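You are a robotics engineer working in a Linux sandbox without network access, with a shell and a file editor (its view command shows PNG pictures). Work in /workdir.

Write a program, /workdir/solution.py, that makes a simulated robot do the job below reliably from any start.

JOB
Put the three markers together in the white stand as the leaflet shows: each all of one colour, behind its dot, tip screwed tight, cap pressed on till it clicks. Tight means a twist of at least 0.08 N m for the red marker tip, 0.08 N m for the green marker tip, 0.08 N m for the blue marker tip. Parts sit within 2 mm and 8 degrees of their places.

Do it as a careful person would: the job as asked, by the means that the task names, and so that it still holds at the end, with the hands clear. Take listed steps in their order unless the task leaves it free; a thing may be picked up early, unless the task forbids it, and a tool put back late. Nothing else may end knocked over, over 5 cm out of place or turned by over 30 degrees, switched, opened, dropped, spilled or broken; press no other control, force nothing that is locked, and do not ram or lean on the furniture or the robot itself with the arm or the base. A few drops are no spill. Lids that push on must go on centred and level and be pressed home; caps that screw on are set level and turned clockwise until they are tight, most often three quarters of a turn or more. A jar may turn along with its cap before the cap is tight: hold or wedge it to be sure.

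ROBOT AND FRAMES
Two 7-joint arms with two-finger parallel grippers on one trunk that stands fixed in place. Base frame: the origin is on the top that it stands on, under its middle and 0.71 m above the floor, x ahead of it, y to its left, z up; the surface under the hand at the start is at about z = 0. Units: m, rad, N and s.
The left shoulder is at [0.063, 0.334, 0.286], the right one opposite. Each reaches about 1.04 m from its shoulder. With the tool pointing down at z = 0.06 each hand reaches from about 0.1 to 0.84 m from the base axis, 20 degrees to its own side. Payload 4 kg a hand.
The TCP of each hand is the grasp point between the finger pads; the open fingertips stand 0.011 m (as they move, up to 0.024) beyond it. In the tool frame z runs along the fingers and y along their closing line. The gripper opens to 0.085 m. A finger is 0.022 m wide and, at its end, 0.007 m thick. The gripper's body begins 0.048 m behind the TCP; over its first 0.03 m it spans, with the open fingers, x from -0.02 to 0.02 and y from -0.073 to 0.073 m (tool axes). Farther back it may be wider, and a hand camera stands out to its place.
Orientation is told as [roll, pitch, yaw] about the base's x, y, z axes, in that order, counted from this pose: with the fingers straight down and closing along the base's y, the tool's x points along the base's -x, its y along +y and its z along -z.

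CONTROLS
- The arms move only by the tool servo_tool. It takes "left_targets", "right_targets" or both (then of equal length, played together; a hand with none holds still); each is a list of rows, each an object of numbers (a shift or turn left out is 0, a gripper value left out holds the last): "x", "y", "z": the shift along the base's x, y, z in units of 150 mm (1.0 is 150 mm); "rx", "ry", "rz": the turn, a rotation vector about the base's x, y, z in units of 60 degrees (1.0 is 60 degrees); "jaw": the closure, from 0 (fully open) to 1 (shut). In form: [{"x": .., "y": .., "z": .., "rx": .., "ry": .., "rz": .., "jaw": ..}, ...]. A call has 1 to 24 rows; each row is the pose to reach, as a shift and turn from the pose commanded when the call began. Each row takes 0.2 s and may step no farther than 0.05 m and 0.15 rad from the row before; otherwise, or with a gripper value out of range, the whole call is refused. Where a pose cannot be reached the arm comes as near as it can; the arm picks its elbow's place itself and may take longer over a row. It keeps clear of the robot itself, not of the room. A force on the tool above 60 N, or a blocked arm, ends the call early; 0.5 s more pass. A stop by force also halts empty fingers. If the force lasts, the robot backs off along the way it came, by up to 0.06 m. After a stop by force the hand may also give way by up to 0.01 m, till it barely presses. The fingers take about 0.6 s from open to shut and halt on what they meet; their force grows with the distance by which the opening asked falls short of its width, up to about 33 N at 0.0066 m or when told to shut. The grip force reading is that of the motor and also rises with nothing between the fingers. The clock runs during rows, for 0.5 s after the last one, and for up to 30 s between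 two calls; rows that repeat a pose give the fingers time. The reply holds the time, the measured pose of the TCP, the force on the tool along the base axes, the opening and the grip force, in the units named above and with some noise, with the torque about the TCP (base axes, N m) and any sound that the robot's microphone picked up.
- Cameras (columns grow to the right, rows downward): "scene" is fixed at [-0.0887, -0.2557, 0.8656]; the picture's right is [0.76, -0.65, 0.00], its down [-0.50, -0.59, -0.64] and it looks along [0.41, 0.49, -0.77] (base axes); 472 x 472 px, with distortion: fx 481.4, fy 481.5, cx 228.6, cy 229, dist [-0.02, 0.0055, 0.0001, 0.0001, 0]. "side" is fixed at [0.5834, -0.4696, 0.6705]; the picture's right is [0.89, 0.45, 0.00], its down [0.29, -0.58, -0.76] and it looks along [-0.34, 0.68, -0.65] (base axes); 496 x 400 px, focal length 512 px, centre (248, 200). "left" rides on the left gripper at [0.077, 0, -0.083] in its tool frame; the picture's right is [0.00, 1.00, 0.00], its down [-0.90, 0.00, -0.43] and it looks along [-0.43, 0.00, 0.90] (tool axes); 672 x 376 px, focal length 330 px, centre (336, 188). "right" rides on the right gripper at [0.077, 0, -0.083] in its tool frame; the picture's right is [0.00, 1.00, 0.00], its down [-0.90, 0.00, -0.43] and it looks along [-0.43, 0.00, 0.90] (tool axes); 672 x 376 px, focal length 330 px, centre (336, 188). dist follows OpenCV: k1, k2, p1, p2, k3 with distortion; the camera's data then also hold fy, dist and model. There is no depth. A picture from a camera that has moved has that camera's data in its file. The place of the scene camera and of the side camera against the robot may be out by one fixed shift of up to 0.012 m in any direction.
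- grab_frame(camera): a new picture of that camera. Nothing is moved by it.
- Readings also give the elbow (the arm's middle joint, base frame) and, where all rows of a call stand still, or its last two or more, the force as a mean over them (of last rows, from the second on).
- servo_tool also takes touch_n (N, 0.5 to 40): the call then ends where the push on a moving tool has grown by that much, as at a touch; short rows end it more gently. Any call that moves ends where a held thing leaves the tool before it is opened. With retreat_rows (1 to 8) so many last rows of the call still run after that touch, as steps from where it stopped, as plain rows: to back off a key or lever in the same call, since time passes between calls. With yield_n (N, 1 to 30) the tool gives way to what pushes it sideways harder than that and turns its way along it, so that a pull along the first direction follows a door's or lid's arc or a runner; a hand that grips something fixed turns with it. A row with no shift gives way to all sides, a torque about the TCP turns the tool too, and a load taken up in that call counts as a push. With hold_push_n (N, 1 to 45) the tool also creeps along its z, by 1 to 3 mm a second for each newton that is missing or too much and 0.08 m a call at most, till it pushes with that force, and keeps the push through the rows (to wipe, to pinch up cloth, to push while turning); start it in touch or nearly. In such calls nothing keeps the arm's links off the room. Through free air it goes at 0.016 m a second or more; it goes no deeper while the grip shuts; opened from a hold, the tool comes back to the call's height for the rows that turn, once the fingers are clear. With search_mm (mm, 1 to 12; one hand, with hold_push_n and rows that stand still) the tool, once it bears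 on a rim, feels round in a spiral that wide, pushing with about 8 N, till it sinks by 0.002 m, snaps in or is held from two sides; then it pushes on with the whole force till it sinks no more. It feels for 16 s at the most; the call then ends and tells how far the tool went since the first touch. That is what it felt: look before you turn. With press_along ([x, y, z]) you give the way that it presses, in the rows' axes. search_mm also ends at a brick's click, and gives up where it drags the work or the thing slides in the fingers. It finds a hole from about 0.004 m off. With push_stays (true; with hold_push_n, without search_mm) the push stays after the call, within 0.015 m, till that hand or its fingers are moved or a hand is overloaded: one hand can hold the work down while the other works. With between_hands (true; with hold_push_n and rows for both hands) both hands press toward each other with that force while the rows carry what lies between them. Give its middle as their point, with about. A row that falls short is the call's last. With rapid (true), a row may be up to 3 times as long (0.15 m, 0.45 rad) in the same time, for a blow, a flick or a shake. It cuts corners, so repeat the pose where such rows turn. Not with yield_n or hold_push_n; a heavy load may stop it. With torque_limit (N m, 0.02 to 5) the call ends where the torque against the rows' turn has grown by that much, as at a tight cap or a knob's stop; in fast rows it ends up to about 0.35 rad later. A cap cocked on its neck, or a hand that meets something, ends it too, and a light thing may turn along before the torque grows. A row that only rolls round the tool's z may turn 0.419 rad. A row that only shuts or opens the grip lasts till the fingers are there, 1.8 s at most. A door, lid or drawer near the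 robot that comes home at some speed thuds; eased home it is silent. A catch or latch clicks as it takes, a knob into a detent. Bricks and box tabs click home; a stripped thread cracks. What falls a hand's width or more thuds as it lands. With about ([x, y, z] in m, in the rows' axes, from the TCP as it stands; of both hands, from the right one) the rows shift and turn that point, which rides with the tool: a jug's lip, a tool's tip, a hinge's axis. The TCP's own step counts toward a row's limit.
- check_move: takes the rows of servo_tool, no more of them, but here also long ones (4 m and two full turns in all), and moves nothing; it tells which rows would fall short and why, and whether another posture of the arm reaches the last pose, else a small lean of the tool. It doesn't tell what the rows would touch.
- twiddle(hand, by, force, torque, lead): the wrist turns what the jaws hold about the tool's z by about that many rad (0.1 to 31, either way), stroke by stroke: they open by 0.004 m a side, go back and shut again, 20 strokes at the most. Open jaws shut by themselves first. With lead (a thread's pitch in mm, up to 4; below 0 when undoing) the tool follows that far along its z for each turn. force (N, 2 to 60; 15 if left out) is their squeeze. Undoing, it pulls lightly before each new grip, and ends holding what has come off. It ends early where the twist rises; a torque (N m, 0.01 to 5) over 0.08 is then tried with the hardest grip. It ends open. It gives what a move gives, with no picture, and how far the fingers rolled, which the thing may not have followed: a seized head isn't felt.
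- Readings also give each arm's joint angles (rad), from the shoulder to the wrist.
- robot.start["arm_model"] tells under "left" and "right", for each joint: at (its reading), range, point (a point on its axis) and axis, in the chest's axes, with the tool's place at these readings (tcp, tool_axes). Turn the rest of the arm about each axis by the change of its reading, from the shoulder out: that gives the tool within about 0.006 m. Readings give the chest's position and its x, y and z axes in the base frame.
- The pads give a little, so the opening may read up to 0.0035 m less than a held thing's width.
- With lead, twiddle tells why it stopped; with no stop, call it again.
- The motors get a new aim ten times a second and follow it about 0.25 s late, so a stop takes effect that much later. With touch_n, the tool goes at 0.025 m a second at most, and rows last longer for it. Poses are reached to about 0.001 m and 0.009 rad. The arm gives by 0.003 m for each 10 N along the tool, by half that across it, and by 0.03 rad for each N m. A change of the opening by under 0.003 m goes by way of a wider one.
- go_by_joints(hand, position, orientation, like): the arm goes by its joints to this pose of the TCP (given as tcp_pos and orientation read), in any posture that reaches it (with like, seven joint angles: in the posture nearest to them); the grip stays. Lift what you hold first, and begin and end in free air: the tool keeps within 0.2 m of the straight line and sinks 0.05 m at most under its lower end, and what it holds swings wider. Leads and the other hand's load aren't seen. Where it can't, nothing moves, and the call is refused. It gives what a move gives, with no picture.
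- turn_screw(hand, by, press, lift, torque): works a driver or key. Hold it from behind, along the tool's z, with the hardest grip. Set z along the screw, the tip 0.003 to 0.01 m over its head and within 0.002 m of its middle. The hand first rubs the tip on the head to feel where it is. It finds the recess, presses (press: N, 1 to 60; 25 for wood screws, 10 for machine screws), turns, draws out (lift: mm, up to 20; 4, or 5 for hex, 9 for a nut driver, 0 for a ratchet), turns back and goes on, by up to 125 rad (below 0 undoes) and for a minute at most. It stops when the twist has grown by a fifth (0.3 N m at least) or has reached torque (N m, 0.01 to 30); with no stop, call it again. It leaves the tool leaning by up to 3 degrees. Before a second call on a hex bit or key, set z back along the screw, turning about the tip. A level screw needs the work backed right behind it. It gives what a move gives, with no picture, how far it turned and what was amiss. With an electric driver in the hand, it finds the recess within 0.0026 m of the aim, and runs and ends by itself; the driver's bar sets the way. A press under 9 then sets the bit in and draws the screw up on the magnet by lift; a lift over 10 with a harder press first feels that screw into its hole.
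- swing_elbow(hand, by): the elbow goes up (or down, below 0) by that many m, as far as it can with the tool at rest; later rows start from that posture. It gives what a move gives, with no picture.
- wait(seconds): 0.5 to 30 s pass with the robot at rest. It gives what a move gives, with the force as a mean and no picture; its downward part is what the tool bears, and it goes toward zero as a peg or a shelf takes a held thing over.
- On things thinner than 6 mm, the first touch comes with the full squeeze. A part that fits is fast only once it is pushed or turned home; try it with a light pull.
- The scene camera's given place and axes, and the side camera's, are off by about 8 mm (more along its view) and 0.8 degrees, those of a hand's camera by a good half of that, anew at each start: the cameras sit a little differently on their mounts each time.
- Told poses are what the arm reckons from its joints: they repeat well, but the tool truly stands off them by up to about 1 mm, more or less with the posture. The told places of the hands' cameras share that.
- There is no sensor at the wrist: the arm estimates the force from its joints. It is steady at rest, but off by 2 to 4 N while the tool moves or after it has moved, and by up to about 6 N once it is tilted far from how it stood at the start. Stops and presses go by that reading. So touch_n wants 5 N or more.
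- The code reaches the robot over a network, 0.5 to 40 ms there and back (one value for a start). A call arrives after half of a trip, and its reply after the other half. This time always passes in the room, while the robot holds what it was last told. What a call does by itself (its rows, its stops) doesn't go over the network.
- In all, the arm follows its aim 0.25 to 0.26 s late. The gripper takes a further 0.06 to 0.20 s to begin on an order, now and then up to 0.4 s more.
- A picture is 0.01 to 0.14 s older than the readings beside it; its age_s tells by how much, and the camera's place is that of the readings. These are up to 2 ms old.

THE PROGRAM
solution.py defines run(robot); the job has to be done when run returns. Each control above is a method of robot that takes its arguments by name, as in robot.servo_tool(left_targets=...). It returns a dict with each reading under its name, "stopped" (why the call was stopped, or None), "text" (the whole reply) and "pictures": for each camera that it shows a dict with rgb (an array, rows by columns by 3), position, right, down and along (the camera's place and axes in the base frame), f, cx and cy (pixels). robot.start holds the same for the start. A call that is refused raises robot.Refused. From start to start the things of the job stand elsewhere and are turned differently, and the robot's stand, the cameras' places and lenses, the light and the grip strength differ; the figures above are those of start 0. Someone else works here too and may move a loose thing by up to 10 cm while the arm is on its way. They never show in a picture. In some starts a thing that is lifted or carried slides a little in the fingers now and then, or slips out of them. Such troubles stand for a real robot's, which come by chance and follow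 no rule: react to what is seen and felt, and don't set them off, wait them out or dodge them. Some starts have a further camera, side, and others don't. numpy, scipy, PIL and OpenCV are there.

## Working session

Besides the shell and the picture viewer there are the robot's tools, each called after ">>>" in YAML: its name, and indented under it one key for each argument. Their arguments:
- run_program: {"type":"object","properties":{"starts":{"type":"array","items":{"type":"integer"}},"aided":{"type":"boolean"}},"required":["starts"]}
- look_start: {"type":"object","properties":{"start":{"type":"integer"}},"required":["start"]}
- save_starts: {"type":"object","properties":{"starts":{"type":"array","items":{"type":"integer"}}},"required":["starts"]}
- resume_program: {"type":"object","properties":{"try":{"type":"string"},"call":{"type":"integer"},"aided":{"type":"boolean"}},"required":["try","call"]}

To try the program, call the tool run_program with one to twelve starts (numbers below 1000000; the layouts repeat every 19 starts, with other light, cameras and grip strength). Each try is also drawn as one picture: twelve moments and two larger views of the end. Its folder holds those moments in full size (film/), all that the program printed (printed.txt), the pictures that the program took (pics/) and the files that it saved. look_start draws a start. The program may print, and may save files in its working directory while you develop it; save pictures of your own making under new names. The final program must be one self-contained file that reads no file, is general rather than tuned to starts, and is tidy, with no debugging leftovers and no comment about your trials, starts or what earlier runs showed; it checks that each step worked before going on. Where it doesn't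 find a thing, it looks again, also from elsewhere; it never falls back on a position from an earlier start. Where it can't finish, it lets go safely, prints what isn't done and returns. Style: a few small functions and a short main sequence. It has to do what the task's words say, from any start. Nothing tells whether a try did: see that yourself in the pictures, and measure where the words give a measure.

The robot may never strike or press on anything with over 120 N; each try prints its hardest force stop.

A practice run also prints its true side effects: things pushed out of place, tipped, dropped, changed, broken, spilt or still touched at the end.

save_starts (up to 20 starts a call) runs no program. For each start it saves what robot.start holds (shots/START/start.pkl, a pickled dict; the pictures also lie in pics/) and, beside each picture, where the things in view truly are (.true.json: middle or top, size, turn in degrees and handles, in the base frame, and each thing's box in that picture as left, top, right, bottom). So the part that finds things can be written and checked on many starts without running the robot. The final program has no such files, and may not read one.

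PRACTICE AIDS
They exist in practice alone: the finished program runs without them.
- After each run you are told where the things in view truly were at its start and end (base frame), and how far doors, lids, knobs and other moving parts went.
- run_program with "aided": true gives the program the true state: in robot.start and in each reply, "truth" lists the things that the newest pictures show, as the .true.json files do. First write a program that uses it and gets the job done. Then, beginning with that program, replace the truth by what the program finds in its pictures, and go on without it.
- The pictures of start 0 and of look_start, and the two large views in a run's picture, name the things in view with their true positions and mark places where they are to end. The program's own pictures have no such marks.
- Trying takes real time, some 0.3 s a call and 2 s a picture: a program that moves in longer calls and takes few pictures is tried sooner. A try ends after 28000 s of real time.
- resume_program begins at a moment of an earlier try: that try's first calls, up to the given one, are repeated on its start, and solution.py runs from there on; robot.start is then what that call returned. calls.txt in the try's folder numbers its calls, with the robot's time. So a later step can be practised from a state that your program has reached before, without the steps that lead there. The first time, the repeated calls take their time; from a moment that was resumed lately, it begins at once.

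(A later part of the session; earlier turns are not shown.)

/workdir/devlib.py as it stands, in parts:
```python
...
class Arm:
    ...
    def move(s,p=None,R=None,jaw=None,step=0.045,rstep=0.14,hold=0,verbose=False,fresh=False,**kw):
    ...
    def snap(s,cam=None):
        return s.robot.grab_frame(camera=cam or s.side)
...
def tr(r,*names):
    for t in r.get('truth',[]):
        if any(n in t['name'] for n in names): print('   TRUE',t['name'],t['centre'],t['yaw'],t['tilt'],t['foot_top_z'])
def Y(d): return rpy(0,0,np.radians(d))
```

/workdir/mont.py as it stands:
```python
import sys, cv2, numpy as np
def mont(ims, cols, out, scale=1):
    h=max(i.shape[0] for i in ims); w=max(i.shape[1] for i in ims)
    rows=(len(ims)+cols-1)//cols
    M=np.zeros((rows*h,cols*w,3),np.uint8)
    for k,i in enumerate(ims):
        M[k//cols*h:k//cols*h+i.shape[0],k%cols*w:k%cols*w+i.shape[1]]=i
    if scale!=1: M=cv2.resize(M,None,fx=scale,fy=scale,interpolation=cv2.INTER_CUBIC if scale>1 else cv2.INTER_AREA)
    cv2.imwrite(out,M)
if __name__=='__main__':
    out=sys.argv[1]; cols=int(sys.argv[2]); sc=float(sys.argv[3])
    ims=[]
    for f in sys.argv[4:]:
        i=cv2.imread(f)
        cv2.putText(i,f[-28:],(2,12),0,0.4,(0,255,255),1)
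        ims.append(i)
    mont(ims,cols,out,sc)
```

```bash
cd /workdir; R=$(ls -d runs/* | tail -1); cat $R/printed.txt; python3 mont.py tmp/a.png 3 0.95 $R/pics/0{0[1-9],[1-9]?}_right.png
```

```text
 2.3 right pos [0.2999, -0.0804, 0.2003] err [-0.1 -0.4  0.3] ori [-0.002, 0.003, 1.043] F [-0.4, 0.8, -0.1] T [-0.12, -0.12, 0.1] w 0.0853 0.0 stop None 
 4.0 right pos [0.2428, -0.0881, 0.111] err [12.8  1.9 21. ] ori [0.024, -0.428, 1.464] F [-0.4, 0.6, -0.1] T [-0.17, -0.12, 0.19] w 0.0853 0.1 stop None 
      >> right hand out of reach, approached as far as the arm can: row 6 (row 6: joint 4 at its end (1 is at the shoulder); short by 0.025 m and 0.14 rad)
 5.2 right pos [0.3432, -0.0679, 0.11] err [13.2  2.1 20. ] ori [0.025, -0.424, 1.115] F [-0.9, 0.4, -2.3] T [0.08, -0.23, -0.02] w 0.0853 0.0 stop None 
 7.2 right pos [0.3429, -0.0679, 0.221] err [12.9  2.1 21. ] ori [-0.024, 0.093, 0.426] F [-1.1, 0.0, 1.3] T [0.04, -0.3, 0.15] w 0.0853 0.1 stop None 
 8.6 right pos [0.5108, -0.0847, 0.18] err [13.8  1.3 20. ] ori [-0.026, 0.102, -0.1] F [-1.8, 0.1, -0.1] T [-0.01, -0.23, -0.02] w 0.0512 0.1 stop None 
 9.5 right pos [0.5094, -0.0839, 0.1053] err [12.4  2.1 20.3] ori [-0.03, 0.096, -0.098] F [-1.2, 1.1, 1.1] T [-0.03, -0.18, 0.13] w 0.0512 0.1 stop None 
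 10.2 right pos [0.4984, -0.0865, 0.0853] err [ 1.4 -0.5  0.3] ori [0.0, 0.0, 0.002] F [0.4, 1.6, 1.7] T [-0.22, 0.11, -0.02] w 0.0512 0.1 stop None 
 11.0 right pos [0.4967, -0.0852, 0.0855] err [-0.3  0.8  0.5] ori [0.002, 0.002, 0.0] F [0.8, 0.3, -0.5] T [-0.07, 0.07, 0.0] w 0.0512 0.1 stop None 
 11.7 right pos [0.4968, -0.0862, 0.0844] err [-0.2 -0.2 -0.6] ori [-0.004, -0.005, 0.0] F [0.3, 2.1, -0.1] T [-0.34, -0.12, 0.13] w 0.0512 0.0 stop None 
 13.3 right pos [0.4969, -0.0862, 0.0846] err [-0.1 -0.2 -0.4] ori [-0.004, -0.005, 0.0] F [0.1, 2.7, 0.6] T [-0.28, -0.11, 0.16] w 0.0255 33.2 stop None [0.0, 2.67, 0.17]
   TRUE blue marker barrel [0.497, -0.086, 0.049] 156.0 0 [0.0, 0.097]
 14.5 right pos [0.4968, -0.0866, 0.2] err [-0.2 -0.6  0. ] ori [-0.004, -0.005, 0.0] F [0.3, 1.7, -0.9] T [-0.34, 0.0, 0.09] w 0.0255 32.8 stop None 
 16.1 right pos [0.3042, 0.0016, 0.1998] err [-0.8 -0.4 -0.2] ori [-0.003, -0.007, 0.437] F [1.8, 1.4, -0.7] T [-0.21, 0.11, 0.23] w 0.0255 32.6 stop None 
 17.0 right pos [0.3043, 0.0019, 0.1348] err [-0.7 -0.1 -0.2] ori [-0.003, -0.005, 0.437] F [0.3, 0.2, 0.2] T [0.02, -0.01, 0.11] w 0.0255 32.0 stop None 
 17.7 right pos [0.3062, 0.0018, 0.1349] err [ 1.2 -0.2 -0.1] ori [0.002, 0.007, 0.435] F [-0.2, 1.8, 0.9] T [-0.2, 0.0, 0.19] w 0.0255 32.9 stop None 
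 18.4 right pos [0.3044, 0.0014, 0.1346] err [-0.6 -0.6 -0.4] ori [-0.004, -0.005, 0.435] F [0.8, 1.0, -0.2] T [-0.09, 0.08, 0.16] w 0.0255 33.4 stop None 
 19.2 right pos [0.3051, 0.0022, 0.1357] err [0.1 0.2 0.7] ori [0.005, -0.002, 0.434] F [0.4, 0.9, -0.8] T [-0.2, 0.11, 0.18] w 0.0255 32.4 stop None 
   TRUE marker stand [0.299, 0.06, 0.029] -90.0 0 [0.016, 0.042]
   TRUE blue marker barrel [0.305, 0.003, 0.1] -179.0 1 [0.051, 0.148]
 21.4 right pos [0.3047, 0.0022, 0.1087] err [-0.3  0.2  8.7] ori [0.003, -0.002, 0.434] F [1.2, 0.9, 1.1] T [-0.26, -0.03, 0.1] w 0.0255 32.1 stop stopped in row 8 (right hand): the force on the tool changed by as much as was asked; the commanded pose now lies on the row's line, as far along as the tool got 
      >> stopped in row 8 (right hand): the force on the tool changed by as much as was asked; the commanded pose now lies on the row's line, as far along as the tool got
   TRUE marker stand [0.299, 0.06, 0.029] -90.0 0 [0.016, 0.042]
   TRUE blue marker barrel [0.305, 0.002, 0.073] -179.0 0 [0.024, 0.121]
 22.5 right pos [0.3047, 0.0022, 0.1086] err [ 0.   0.  -0.1] ori [0.003, -0.002, 0.434] F [0.0, 1.2, 0.8] T [-0.2, -0.04, 0.13] w 0.0508 0.0 stop None [0.16, 1.18, 0.65]
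 23.5 right pos [0.3049, 0.0014, 0.1802] err [-0.1 -0.6  0.2] ori [0.003, -0.004, 0.434] F [0.4, 2.6, -0.7] T [-0.4, -0.03, 0.0] w 0.0508 0.1 stop None 
   TRUE marker stand [0.299, 0.06, 0.029] -90.0 0 [0.016, 0.042]
   TRUE blue marker barrel [0.305, 0.002, 0.073] -180.0 0 [0.024, 0.121]
 24.8 right pos [0.3773, 0.0279, 0.1796] err [ 0.3 -0.1 -0.4] ori [0.0, 0.007, 0.004] F [0.5, 1.5, 0.4] T [-0.31, 0.05, 0.16] w 0.0335 0.1 stop None 
 25.8 right pos [0.3769, 0.0291, 0.0996] err [-0.1  1.1 -0.4] ori [0.0, 0.005, 0.007] F [1.0, 1.2, 0.8] T [-0.13, 0.11, -0.06] w 0.0335 0.0 stop None 
 26.5 right pos [0.377, 0.0273, 0.0996] err [ 0.  -0.7 -0.4] ori [-0.005, -0.002, -0.003] F [0.1, 1.6, 0.1] T [0.01, 0.02, 0.12] w 0.0335 0.1 stop None 
 27.7 right pos [0.3769, 0.0273, 0.0996] err [-0.1 -0.7 -0.4] ori [0.002, -0.007, -0.003] F [-0.9, 0.9, 0.6] T [0.1, -0.09, 0.09] w 0.016 33.4 stop None [-0.43, 1.28, 0.54]
   TRUE blue ink cartridge [0.377, 0.028, 0.049] -90.0 1 [0.005, 0.093]
 29.2 right pos [0.3766, 0.027, 0.2408] err [-0.4 -1.   0.8] ori [0.0, -0.005, -0.003] F [0.5, 1.0, -0.2] T [-0.11, 0.06, 0.09] w 0.016 32.8 stop None 
 30.2 right pos [0.3055, 0.0007, 0.2401] err [ 0.5 -1.3  0.1] ori [0.0, -0.005, -0.003] F [0.1, 1.1, -0.4] T [0.04, 0.0, 0.18] w 0.016 33.0 stop None 
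 30.9 right pos [0.3056, 0.0015, 0.2214] err [ 0.6 -0.5 -0.6] ori [0.0, -0.005, -0.003] F [0.3, 1.6, 1.0] T [-0.22, 0.06, 0.12] w 0.016 33.3 stop None 
 31.6 right pos [0.3045, 0.002, 0.2227] err [-0.5  0.   0.7] ori [0.0, -0.005, -0.002] F [0.7, 0.8, 0.2] T [-0.06, 0.15, 0.2] w 0.016 32.9 stop None 
   TRUE blue ink cartridge [0.305, 0.003, 0.172] -90.0 1 [0.128, 0.217]
 35.2 right pos [0.3045, 0.0012, 0.1479] err [-0.5 -0.8  0.9] ori [0.005, 0.002, -0.002] F [-1.5, 1.6, 0.9] T [-0.12, -0.16, 0.21] w 0.016 32.7 stop None 
   TRUE blue marker barrel [0.305, 0.002, 0.073] -180.0 0 [0.024, 0.121]
   TRUE blue ink cartridge [0.304, 0.002, 0.097] -90.0 1 [0.053, 0.141]
 36.4 right pos [0.3045, 0.0011, 0.1477] err [-0.5 -0.9  0.7] ori [0.005, 0.002, -0.002] F [-1.6, 2.1, 0.6] T [-0.3, -0.22, 0.21] w 0.0345 0.0 stop None [-1.55, 1.96, 0.64]
   TRUE blue ink cartridge [0.304, 0.002, 0.088] -90.0 0 [0.044, 0.132]
 37.3 right pos [0.3046, 0.0013, 0.1814] err [-0.4 -0.7  1.4] ori [0.003, 0.004, -0.002] F [0.1, 1.1, -0.5] T [-0.11, -0.03, 0.13] w 0.0345 0.1 stop None 
 39.4 right pos [0.2366, 0.1523, 0.1805] err [ 0.6 -0.7  0.5] ori [0.002, 0.004, -0.002] F [-0.6, 0.8, 0.2] T [-0.03, -0.14, 0.01] w 0.0465 0.1 stop None 
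 40.8 right pos [0.2362, 0.1519, 0.043] err [ 0.2 -1.1  1. ] ori [0.002, 0.004, -0.002] F [-0.3, 1.5, -0.3] T [-0.18, -0.16, 0.05] w 0.0465 0.1 stop None 
 41.6 right pos [0.2359, 0.1533, 0.0421] err [-0.1  0.3  0.1] ori [-0.004, -0.004, -0.002] F [-0.7, 1.4, 0.6] T [-0.12, -0.19, -0.01] w 0.0465 0.0 stop None 
 42.8 right pos [0.2359, 0.1533, 0.0422] err [-0.1  0.3  0.2] ori [-0.004, -0.004, -0.002] F [-0.3, 1.2, 0.2] T [-0.05, -0.17, 0.11] w 0.0253 32.5 stop None [-0.29, 1.01, 0.39]
   TRUE blue marker tip [0.236, 0.153, 0.04] 46.0 0 [0.016, 0.065]
 44.9 right pos [0.2355, 0.1539, 0.1802] err [-0.5  0.9  0.2] ori [-0.004, -0.004, -0.002] F [0.1, -0.3, 1.6] T [-0.02, -0.08, 0.16] w 0.0253 32.9 stop None 
 46.3 right pos [0.3044, 0.0022, 0.1795] err [-0.6  0.2 -0.5] ori [-0.002, -0.004, -0.002] F [-1.1, 1.1, 0.9] T [-0.22, -0.22, 0.06] w 0.0253 32.9 stop None 
 47.0 right pos [0.3049, 0.003, 0.1594] err [-0.1  1.  -0.6] ori [-0.004, -0.004, -0.002] F [-1.2, 1.2, 0.9] T [-0.18, -0.29, 0.18] w 0.0253 32.9 stop None 
 47.8 right pos [0.3051, 0.0016, 0.1605] err [ 0.1 -0.4  0.5] ori [0.004, 0.003, -0.001] F [0.1, 1.4, 1.2] T [-0.21, 0.05, 0.17] w 0.0253 32.7 stop None 
   TRUE blue marker tip [0.305, 0.002, 0.159] 46.0 1 [0.134, 0.183]
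 49.5 right pos [0.305, 0.002, 0.1431] err [ 0.   0.  18.1] ori [0.002, 0.002, -0.001] F [-0.8, 1.1, 1.6] T [-0.2, -0.27, 0.03] w 0.0253 32.6 stop stopped in row 6 (right hand): the force on the tool changed by as much as was asked; the commanded pose now lies on the row's line, as far along as the tool got 
      >> stopped in row 6 (right hand): the force on the tool changed by as much as was asked; the commanded pose now lies on the row's line, as far along as the tool got
   TRUE blue marker barrel [0.305, 0.002, 0.073] -180.0 0 [0.024, 0.121]
   TRUE blue marker tip [0.305, 0.002, 0.141] 46.0 0 [0.117, 0.166]
twiddle 58.4 right pos [0.3049, 0.0016, 0.1422] err [-0.1 -0.4 -0.9] ori [-0.003, -0.004, -2.999] F [0.0, 1.3, 0.1] T [-0.16, 0.05, 0.1] w 0.0385 0.0 stop None [-0.14, 1.45, -0.11]
      >> fingers rolled: 3.002
      >> strokes: 2
   TRUE marker stand [0.299, 0.06, 0.029] -90.0 0 [0.016, 0.042]
   TRUE blue marker barrel [0.305, 0.002, 0.073] 178.0 0 [0.024, 0.121]
   TRUE blue marker tip [0.305, 0.002, 0.14] -126.0 0 [0.116, 0.165]
twiddle 77.0 right pos [0.3045, 0.0016, 0.1411] err [-0.5 -0.4 -2. ] ori [-0.005, -0.005, 2.375] F [-0.4, 1.8, -0.3] T [-0.17, -0.16, 0.13] w 0.0385 0.0 stop None [0.03, 1.64, -0.61]
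      >> fingers rolled: 3.002
      >> strokes: 3
   TRUE marker stand [0.299, 0.06, 0.029] -90.0 0 [0.016, 0.042]
   TRUE blue marker barrel [0.305, 0.002, 0.073] 178.0 0 [0.024, 0.121]
   TRUE blue marker tip [0.305, 0.002, 0.139] 63.0 0 [0.115, 0.164]
twiddle 132.5 right pos [0.3047, 0.0016, 0.138] err [-0.3 -0.4 -5.1] ori [-0.005, -0.011, 3.077] F [-0.8, 0.1, -0.4] T [0.04, -0.05, 0.19] w 0.0387 0.0 stop the twist at the wrist rose to the torque asked for [-0.7, 0.1, -0.03]
      >> fingers rolled: 9.477
      >> strokes: 6
      >> stopped: the twist at the wrist rose to the torque asked for
   TRUE marker stand [0.299, 0.06, 0.029] -90.0 0 [0.016, 0.042]
   TRUE blue marker barrel [0.305, 0.002, 0.073] 179.0 0 [0.024, 0.121]
   TRUE blue marker tip [0.305, 0.002, 0.136] -135.0 0 [0.112, 0.161]
 133.4 right pos [0.3045, 0.0017, 0.2088] err [-0.2  0.1  0.8] ori [-0.009, -0.009, 3.077] F [-0.4, 1.2, -1.8] T [-0.05, -0.05, 0.18] w 0.0387 0.1 stop None 
```

View /workdir/tmp/a.png

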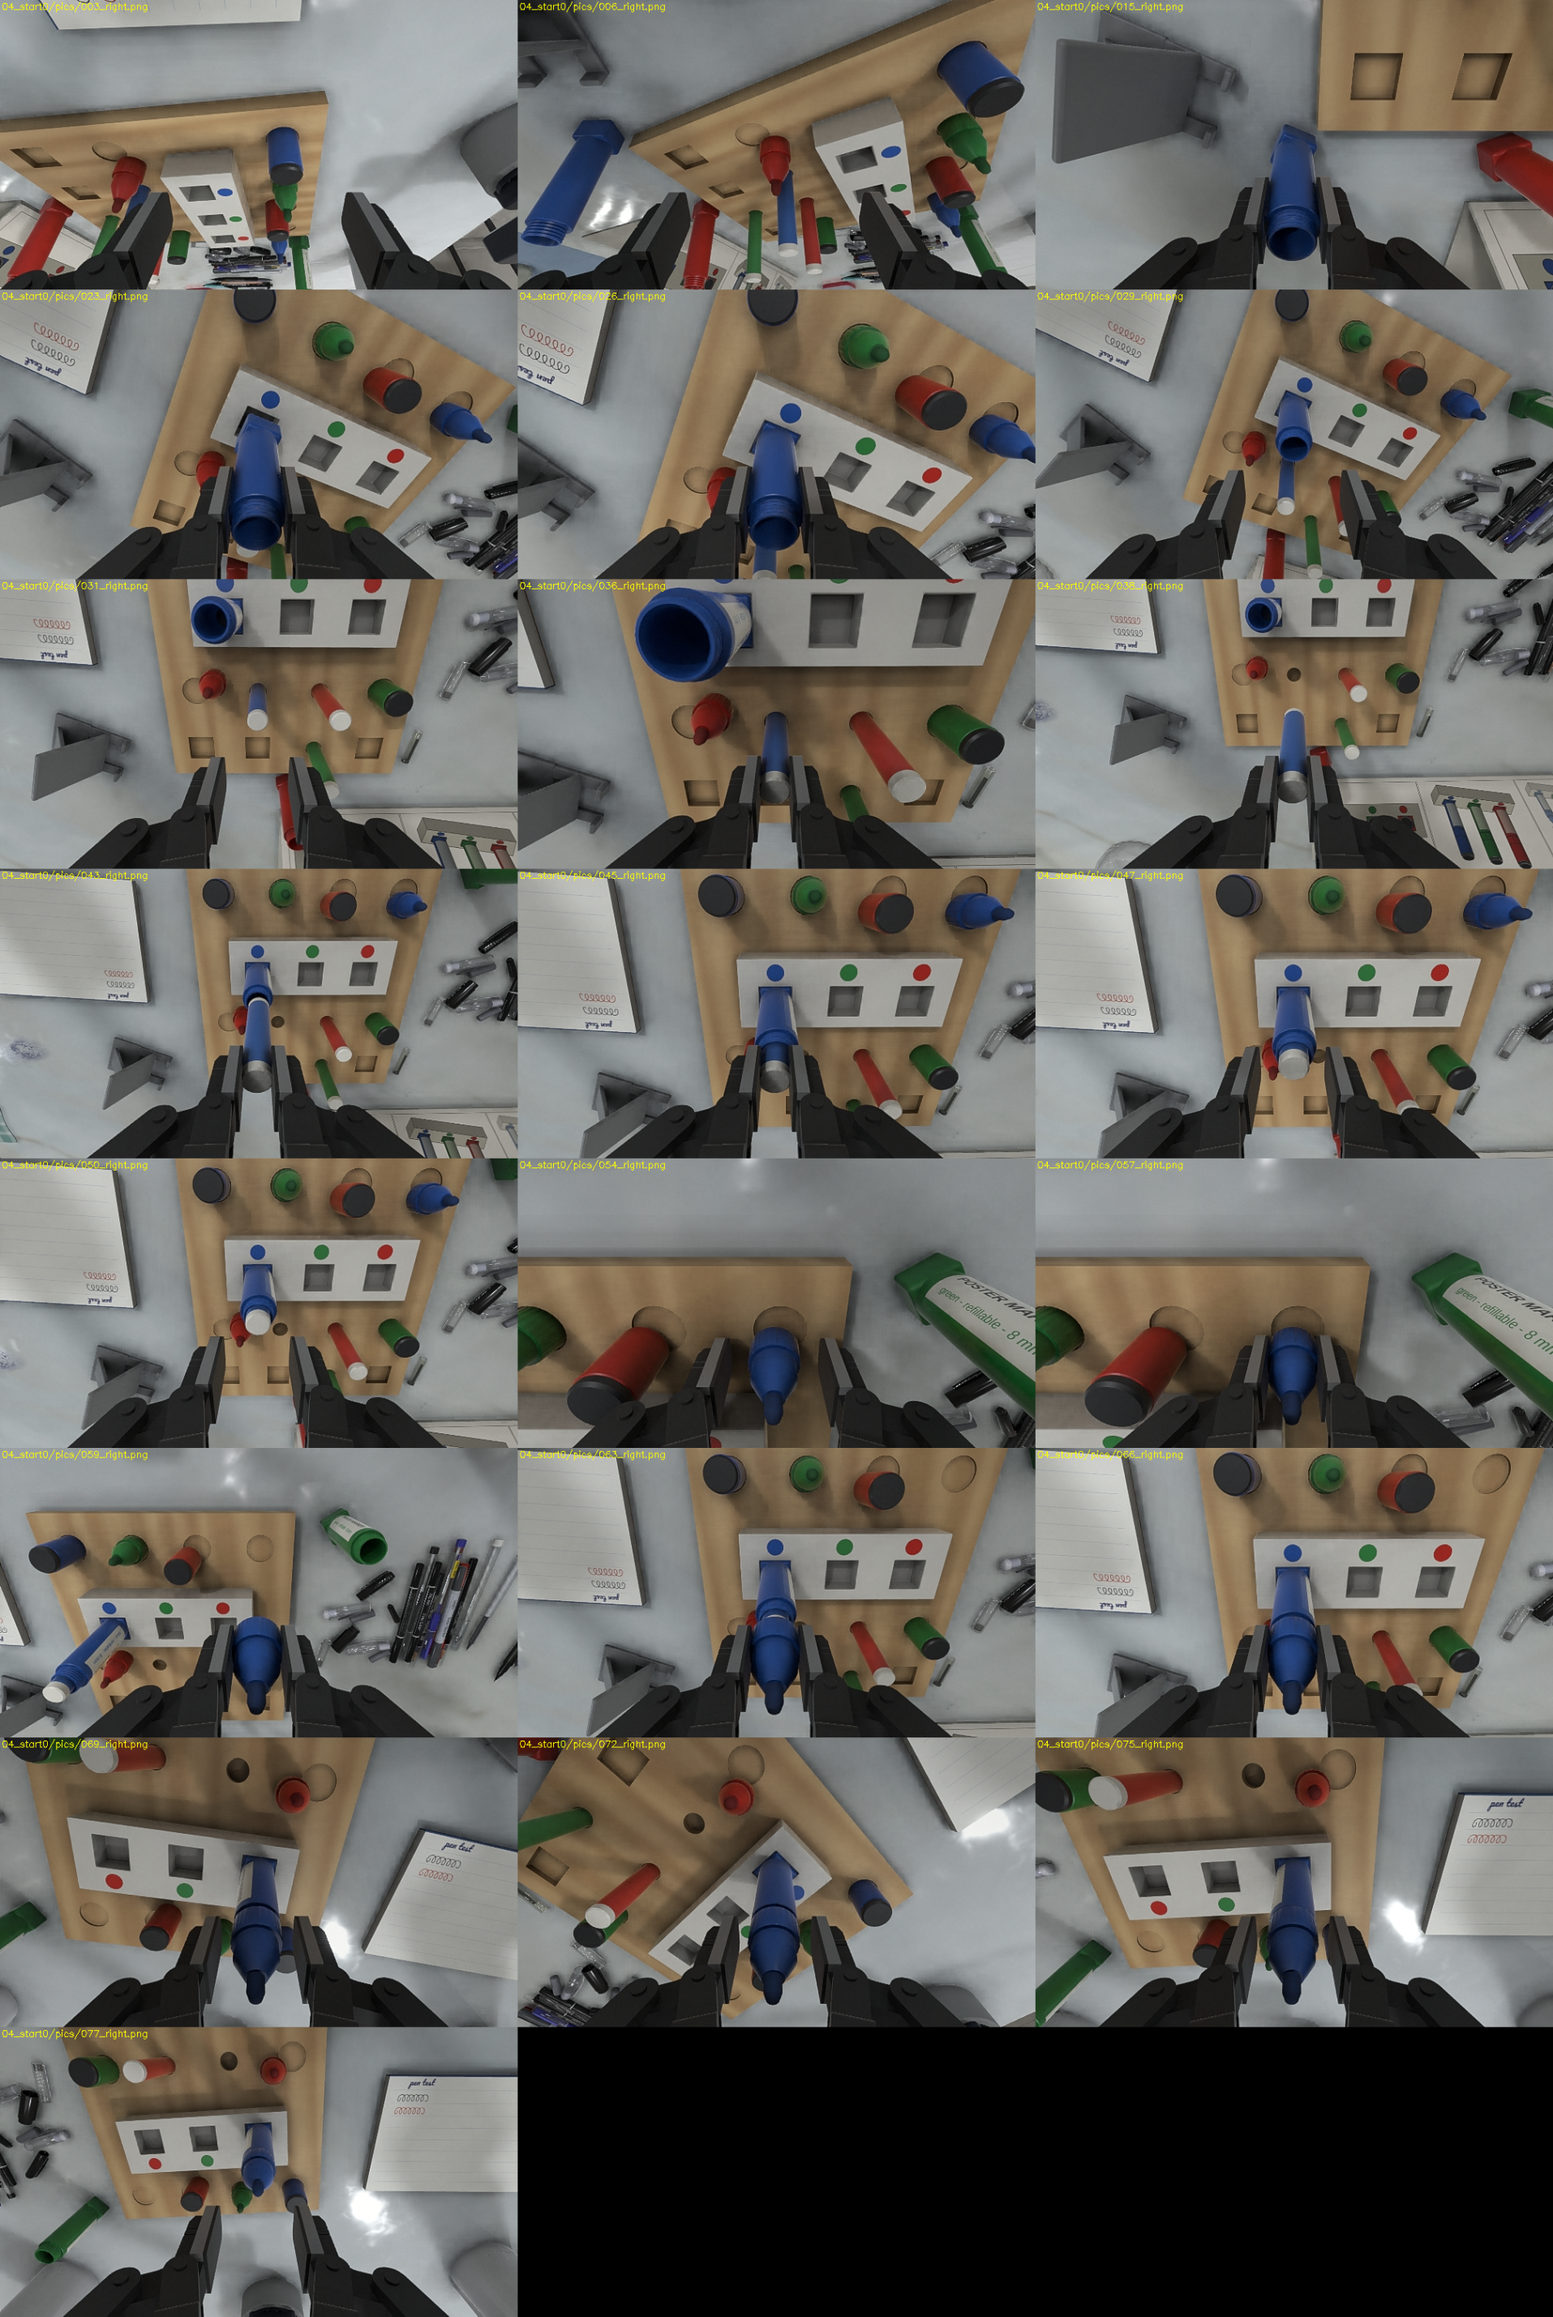

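```bash
cd /workdir; cat > exp.py <<'E'
def run(robot):
    A=Arm(robot,'right')
    sx,sy=0.305,0.002
    print(robot.start['text'])
    A.move([sx,sy,0.21],Y(-90)); A.move([sx,sy,0.21],Y(0))
    A.move([0.225,-0.036,0.21],jaw=0.45)
    A.move([0.225,-0.036,0.05]); A.move([0.225,-0.036,0.05],fresh=True)
    A.move(jaw=1); tr(A.snap(),'blue marker cap')
    A.move([0.225,-0.036,0.22]); A.snap()
    A.move([sx,sy,0.22]); A.move([sx,sy,0.205]); A.move([sx,sy,0.205],fresh=True); tr(A.snap(),'blue marker cap')
    A.move(A.p-[0,0,0.06],touch_n=6,step=0.005); tr(A.snap(),'blue marker')
    for k in range(12):
        A.move(A.p-[0,0,0.001],hold=2); tr(A.snap(),'blue marker cap') if k%3==2 else 0
    A.move(A.p+[0,0,0.006],hold=2)
    A.move(jaw=0.45)
    A.move(A.p+[0,0,0.06]); tr(A.snap(),'blue marker')
E
cat devlib.py exp.py > solution.py
```

```text
(no output)
```

>>> resume_program:
  try: "004_start0"
  call: 65
  aided: true

```text
start 0: the program ran to its end; ended at 169 s after 35 calls; force stops 0; side effects: none; picture: runs/005_start0/film.png
truly, at the start (base frame, m): marker stand middle [0.299, 0.06, 0.029], turned -90.0 degrees; red marker barrel middle [0.503, 0.067, 0.049], turned 114.0 degrees; red ink cartridge middle [0.377, 0.092, 0.049], turned -90.0 degrees; green marker barrel middle [0.204, 0.234, 0.049], turned -57.0 degrees; green ink cartridge middle [0.445, 0.092, 0.049], turned -90.0 degrees; blue marker barrel middle [0.497, -0.086, 0.049], turned 155.0 degrees; blue ink cartridge middle [0.377, 0.028, 0.049], turned -90.0 degrees; red marker tip middle [0.366, -0.016, 0.04], turned 75.0 degrees; red marker cap middle [0.236, 0.082, 0.037], turned 61.0 degrees; green marker tip middle [0.225, 0.028, 0.038], turned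 -90.0 degrees; green marker cap middle [0.377, 0.156, 0.035], turned -90.0 degrees; blue marker tip middle [0.236, 0.153, 0.04], turned 46.0 degrees; blue marker cap middle [0.225, -0.036, 0.035], turned -90.0 degrees; marker leaflet middle [0.64, 0.27, 0.133], turned -89.0 degrees; long grey twin marker cap middle [0.363, 0.377, 0.012], turned -88.0 degrees; blue gel pen cap middle [0.35, 0.365, 0.009], turned -89.0 degrees
truly, at the end (base frame, m): marker stand middle [0.299, 0.06, 0.029], turned -90.0 degrees; red marker barrel middle [0.503, 0.067, 0.049], turned 114.0 degrees; red ink cartridge middle [0.377, 0.092, 0.049], turned -90.0 degrees; green marker barrel middle [0.204, 0.234, 0.049], turned -57.0 degrees; green ink cartridge middle [0.445, 0.092, 0.049], turned -90.0 degrees; blue marker barrel middle [0.305, 0.002, 0.073], turned 180.0 degrees; blue ink cartridge middle [0.304, 0.001, 0.088], turned -90.0 degrees; red marker tip middle [0.366, -0.016, 0.04], turned 75.0 degrees; red marker cap middle [0.236, 0.082, 0.037], turned 61.0 degrees; green marker tip middle [0.225, 0.028, 0.038], turned -90.0 degrees; green marker cap middle [0.377, 0.156, 0.035], turned -90.0 degrees; blue marker tip middle [0.305, 0.002, 0.136], turned -134.0 degrees; blue marker cap middle [0.305, 0.002, 0.149], turned -90.0 degrees; marker work board middle [0.335, 0.06, 0.008], turned -90.0 degrees; marker leaflet middle [0.64, 0.27, 0.133], turned -89.0 degrees; phone stand middle [0.452, -0.173, 0.037], turned -114.0 degrees
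5, 0.002, 0.149] -90.0 0 [0.128, 0.17]
 155.3 right pos [0.3049, 0.0019, 0.1636] err [-0.3 -0.2  3.8] ori [0.0, -0.004, 0.002] F [0.1, 1.7, 7.0] T [-0.2, -0.03, 0.07] w 0.026 32.4 stop None [0.25, 1.73, 6.88]
 156.4 right pos [0.3053, 0.0024, 0.1636] err [0.1 0.3 4.8] ori [-0.002, -0.002, 0.002] F [-0.2, 0.6, 8.5] T [-0.29, 0.0, 0.19] w 0.026 32.7 stop None [-0.32, 0.39, 8.53]
 157.6 right pos [0.3052, 0.0023, 0.1635] err [0.  0.2 5.7] ori [0.0, -0.004, 0.002] F [-0.6, 0.4, 9.2] T [-0.31, -0.05, 0.09] w 0.026 32.9 stop None [-0.62, 0.4, 9.64]
   TRUE blue marker cap [0.305, 0.003, 0.149] -90.0 0 [0.128, 0.17]
 158.7 right pos [0.3052, 0.0024, 0.1635] err [0.  0.3 6.7] ori [0.0, -0.004, 0.002] F [-0.8, 0.1, 11.4] T [-0.31, -0.12, 0.15] w 0.026 32.6 stop None [-0.78, 0.08, 11.22]
 159.9 right pos [0.3053, 0.0026, 0.1635] err [0.1 0.5 7.7] ori [0.0, -0.004, 0.002] F [-1.3, -0.5, 12.9] T [-0.25, -0.12, 0.16] w 0.026 32.9 stop None [-1.37, -0.57, 12.94]
 161.0 right pos [0.3055, 0.003, 0.1635] err [0.3 0.9 8.7] ori [0.0, -0.004, 0.002] F [-0.6, -0.4, 15.2] T [-0.33, 0.04, 0.16] w 0.026 32.9 stop None [-0.99, -0.46, 15.0]
   TRUE blue marker cap [0.305, 0.003, 0.149] -90.0 0 [0.128, 0.169]
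 162.2 right pos [0.3054, 0.0029, 0.1634] err [0.2 0.8 9.6] ori [0.002, -0.007, 0.002] F [-0.2, -0.7, 17.7] T [-0.2, 0.01, 0.17] w 0.026 32.4 stop None [-0.28, -0.66, 17.73]
 163.3 right pos [0.3059, 0.0034, 0.163] err [ 0.7  1.3 10.2] ori [0.0, -0.007, 0.002] F [-0.1, -1.5, 19.8] T [-0.14, -0.12, 0.16] w 0.026 32.8 stop None [-0.26, -1.65, 19.7]
 164.4 right pos [0.306, 0.0032, 0.1623] err [ 0.8  1.1 10.5] ori [0.002, -0.007, 0.002] F [-1.6, 0.1, 20.8] T [-0.33, -0.36, 0.16] w 0.026 32.8 stop None [-1.59, -0.29, 20.39]
   TRUE blue marker cap [0.306, 0.003, 0.149] -90.0 0 [0.128, 0.169]
 165.6 right pos [0.3054, 0.0025, 0.1623] err [0.2 0.4 4.5] ori [0.004, -0.007, 0.002] F [0.1, 1.4, 9.9] T [-0.03, -0.3, 0.16] w 0.026 32.6 stop None [0.18, 1.39, 10.06]
 167.2 right pos [0.3053, 0.0024, 0.1624] err [0.1 0.3 4.6] ori [0.002, -0.007, 0.002] F [0.1, 2.0, 0.5] T [-0.15, -0.16, 0.16] w 0.0473 0.0 stop None [-0.53, 2.0, 0.37]
 168.9 right pos [0.3061, 0.002, 0.2173] err [ 0.9 -0.1 -0.5] ori [0.0, 0.002, -0.004] F [0.4, 1.1, 0.1] T [-0.24, -0.08, 0.14] w 0.0467 0.1 stop None 
   TRUE blue marker barrel [0.305, 0.002, 0.073] 180.0 0 [0.024, 0.121]
   TRUE blue marker tip [0.305, 0.002, 0.136] -134.0 0 [0.112, 0.161]
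   TRUE blue marker cap [0.305, 0.002, 0.149] -90.0 0 [0.128, 0.17]
```

```bash
cd /workdir; R=$(ls -d runs/* | tail -1); cat $R/printed.txt | cut -c1-220
```

```text
taken
 136.4 right pos [0.3054, 0.0015, 0.2092] err [ 0.4 -0.5 -0.8] ori [0.002, -0.002, -1.567] F [-1.3, 0.9, 1.3] T [0.03, -0.24, 0.09] w 0.0387 0.1 stop None 
 139.3 right pos [0.3051, 0.0017, 0.2097] err [ 0.1 -0.3 -0.3] ori [0.003, -0.003, 0.002] F [1.1, 0.5, -0.1] T [0.06, 0.06, 0.05] w 0.0387 0.1 stop None 
 140.3 right pos [0.2249, -0.0366, 0.2101] err [-0.1 -0.6  0.1] ori [0.005, -0.007, 0.002] F [0.2, 2.1, -0.6] T [-0.12, 0.01, 0.09] w 0.0467 0.0 stop None 
 141.6 right pos [0.2248, -0.0365, 0.0501] err [-0.2 -0.5  0.1] ori [0.002, 0.0, 0.002] F [-1.0, 0.2, 0.0] T [0.06, -0.31, 0.18] w 0.0467 0.1 stop None 
 142.3 right pos [0.2257, -0.0365, 0.0499] err [ 0.7 -0.5 -0.1] ori [0.004, -0.004, 0.002] F [-0.9, 1.3, 0.8] T [-0.13, -0.28, 0.24] w 0.0467 0.1 stop None 
 143.5 right pos [0.2261, -0.0359, 0.0497] err [ 1.1  0.1 -0.3] ori [-0.004, 0.004, 0.002] F [0.0, 0.1, -0.5] T [-0.08, -0.12, 0.19] w 0.026 32.7 stop None [-0.24, 0.72, 0.04]
   TRUE blue marker cap [0.226, -0.036, 0.035] -90.0 0 [0.014, 0.056]
 144.8 right pos [0.2256, -0.0361, 0.2196] err [ 0.6 -0.1 -0.4] ori [0.0, -0.002, 0.002] F [0.3, 1.8, -1.5] T [-0.4, -0.14, 0.21] w 0.026 32.7 stop None 
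 146.6 right pos [0.3044, 0.002, 0.2203] err [-0.6 -0.   0.3] ori [-0.002, -0.002, 0.002] F [-0.7, 1.3, 0.6] T [-0.1, -0.31, 0.12] w 0.026 32.5 stop None 
 147.3 right pos [0.3049, 0.0023, 0.2051] err [-0.1  0.3  0.1] ori [-0.002, -0.002, 0.002] F [0.3, -0.2, 1.1] T [0.02, -0.03, 0.11] w 0.026 32.8 stop None 
 148.1 right pos [0.3048, 0.0022, 0.2055] err [-0.2  0.2  0.5] ori [-0.002, -0.002, 0.002] F [0.7, 0.2, 0.5] T [0.04, 0.0, 0.03] w 0.026 32.7 stop None 
   TRUE blue marker cap [0.304, 0.002, 0.191] -90.0 0 [0.17, 0.211]
 150.7 right pos [0.3052, 0.0021, 0.1638] err [ 0.2  0.1 18.8] ori [-0.002, -0.002, 0.002] F [0.8, 0.5, 0.7] T [0.06, -0.06, 0.21] w 0.026 32.7 stop stopped in row 10 (right hand): the force on the tool changed by as muc
      >> heard: snap
      >> stopped in row 10 (right hand): the force on the tool changed by as much as was asked; the commanded pose now lies on the row's line, as far along as the tool got
   TRUE blue marker barrel [0.305, 0.002, 0.073] 179.0 0 [0.024, 0.121]
   TRUE blue marker tip [0.305, 0.002, 0.136] -135.0 0 [0.112, 0.161]
   TRUE blue marker cap [0.305, 0.002, 0.149] -90.0 0 [0.128, 0.17]
 151.9 right pos [0.305, 0.0018, 0.1637] err [-0.2 -0.3  0.9] ori [0.0, -0.002, 0.002] F [0.4, 1.2, 3.6] T [-0.06, -0.09, 0.13] w 0.026 32.9 stop None [0.92, 0.91, 2.75]
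 153.0 right pos [0.305, 0.0018, 0.1637] err [-0.2 -0.3  1.9] ori [0.0, -0.002, 0.002] F [0.4, 1.6, 3.3] T [-0.08, -0.11, 0.15] w 0.026 32.3 stop None [0.46, 1.46, 3.38]
 154.1 right pos [0.3052, 0.002, 0.1636] err [ 0.  -0.1  2.8] ori [0.0, -0.002, 0.002] F [-0.5, 1.3, 4.9] T [-0.07, -0.17, 0.06] w 0.026 33.4 stop None [-0.31, 1.24, 5.04]
   TRUE blue marker cap [0.305, 0.002, 0.149] -90.0 0 [0.128, 0.17]
 155.3 right pos [0.3049, 0.0019, 0.1636] err [-0.3 -0.2  3.8] ori [0.0, -0.004, 0.002] F [0.1, 1.7, 7.0] T [-0.2, -0.03, 0.07] w 0.026 32.4 stop None [0.25, 1.73, 6.88]
 156.4 right pos [0.3053, 0.0024, 0.1636] err [0.1 0.3 4.8] ori [-0.002, -0.002, 0.002] F [-0.2, 0.6, 8.5] T [-0.29, 0.0, 0.19] w 0.026 32.7 stop None [-0.32, 0.39, 8.53]
 157.6 right pos [0.3052, 0.0023, 0.1635] err [0.  0.2 5.7] ori [0.0, -0.004, 0.002] F [-0.6, 0.4, 9.2] T [-0.31, -0.05, 0.09] w 0.026 32.9 stop None [-0.62, 0.4, 9.64]
   TRUE blue marker cap [0.305, 0.003, 0.149] -90.0 0 [0.128, 0.17]
 158.7 right pos [0.3052, 0.0024, 0.1635] err [0.  0.3 6.7] ori [0.0, -0.004, 0.002] F [-0.8, 0.1, 11.4] T [-0.31, -0.12, 0.15] w 0.026 32.6 stop None [-0.78, 0.08, 11.22]
 159.9 right pos [0.3053, 0.0026, 0.1635] err [0.1 0.5 7.7] ori [0.0, -0.004, 0.002] F [-1.3, -0.5, 12.9] T [-0.25, -0.12, 0.16] w 0.026 32.9 stop None [-1.37, -0.57, 12.94]
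 161.0 right pos [0.3055, 0.003, 0.1635] err [0.3 0.9 8.7] ori [0.0, -0.004, 0.002] F [-0.6, -0.4, 15.2] T [-0.33, 0.04, 0.16] w 0.026 32.9 stop None [-0.99, -0.46, 15.0]
   TRUE blue marker cap [0.305, 0.003, 0.149] -90.0 0 [0.128, 0.169]
 162.2 right pos [0.3054, 0.0029, 0.1634] err [0.2 0.8 9.6] ori [0.002, -0.007, 0.002] F [-0.2, -0.7, 17.7] T [-0.2, 0.01, 0.17] w 0.026 32.4 stop None [-0.28, -0.66, 17.73]
 163.3 right pos [0.3059, 0.0034, 0.163] err [ 0.7  1.3 10.2] ori [0.0, -0.007, 0.002] F [-0.1, -1.5, 19.8] T [-0.14, -0.12, 0.16] w 0.026 32.8 stop None [-0.26, -1.65, 19.7]
 164.4 right pos [0.306, 0.0032, 0.1623] err [ 0.8  1.1 10.5] ori [0.002, -0.007, 0.002] F [-1.6, 0.1, 20.8] T [-0.33, -0.36, 0.16] w 0.026 32.8 stop None [-1.59, -0.29, 20.39]
   TRUE blue marker cap [0.306, 0.003, 0.149] -90.0 0 [0.128, 0.169]
 165.6 right pos [0.3054, 0.0025, 0.1623] err [0.2 0.4 4.5] ori [0.004, -0.007, 0.002] F [0.1, 1.4, 9.9] T [-0.03, -0.3, 0.16] w 0.026 32.6 stop None [0.18, 1.39, 10.06]
 167.2 right pos [0.3053, 0.0024, 0.1624] err [0.1 0.3 4.6] ori [0.002, -0.007, 0.002] F [0.1, 2.0, 0.5] T [-0.15, -0.16, 0.16] w 0.0473 0.0 stop None [-0.53, 2.0, 0.37]
 168.9 right pos [0.3061, 0.002, 0.2173] err [ 0.9 -0.1 -0.5] ori [0.0, 0.002, -0.004] F [0.4, 1.1, 0.1] T [-0.24, -0.08, 0.14] w 0.0467 0.1 stop None 
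   TRUE blue marker barrel [0.305, 0.002, 0.073] 180.0 0 [0.024, 0.121]
   TRUE blue marker tip [0.305, 0.002, 0.136] -134.0 0 [0.112, 0.161]
   TRUE blue marker cap [0.305, 0.002, 0.149] -90.0 0 [0.128, 0.17]
```

```bash
cd /workdir; ls . runs; python3 - <<'E'
import cv2
from mont import mont
P='runs/004_start0/pics/'
def c(f,x,y,w,h,s): return cv2.resize(cv2.imread(f)[y:y+h,x:x+w],None,fx=s,fy=s,interpolation=cv2.INTER_CUBIC)
mont([c(P+'006_right.png',0,140,160,200,4),c(P+'006_right.png',255,150,160,200,4),c(P+'006_right.png',512,40,160,200,4),c(P+'038_right.png',255,130,160,200,4),c(P+'054_right.png',255,170,160,200,4),c(P+'054_right.png',490,110,160,200,4)],3,'tmp/a.png')
E
```

```text
.:
ba0.py
devlib.py
dv.py
exp.py
mont.py
pics
runs
shots
solution.py
start0
tmp
truth.py

runs:
002_start0
003_start0
004_start0
005_start0
```

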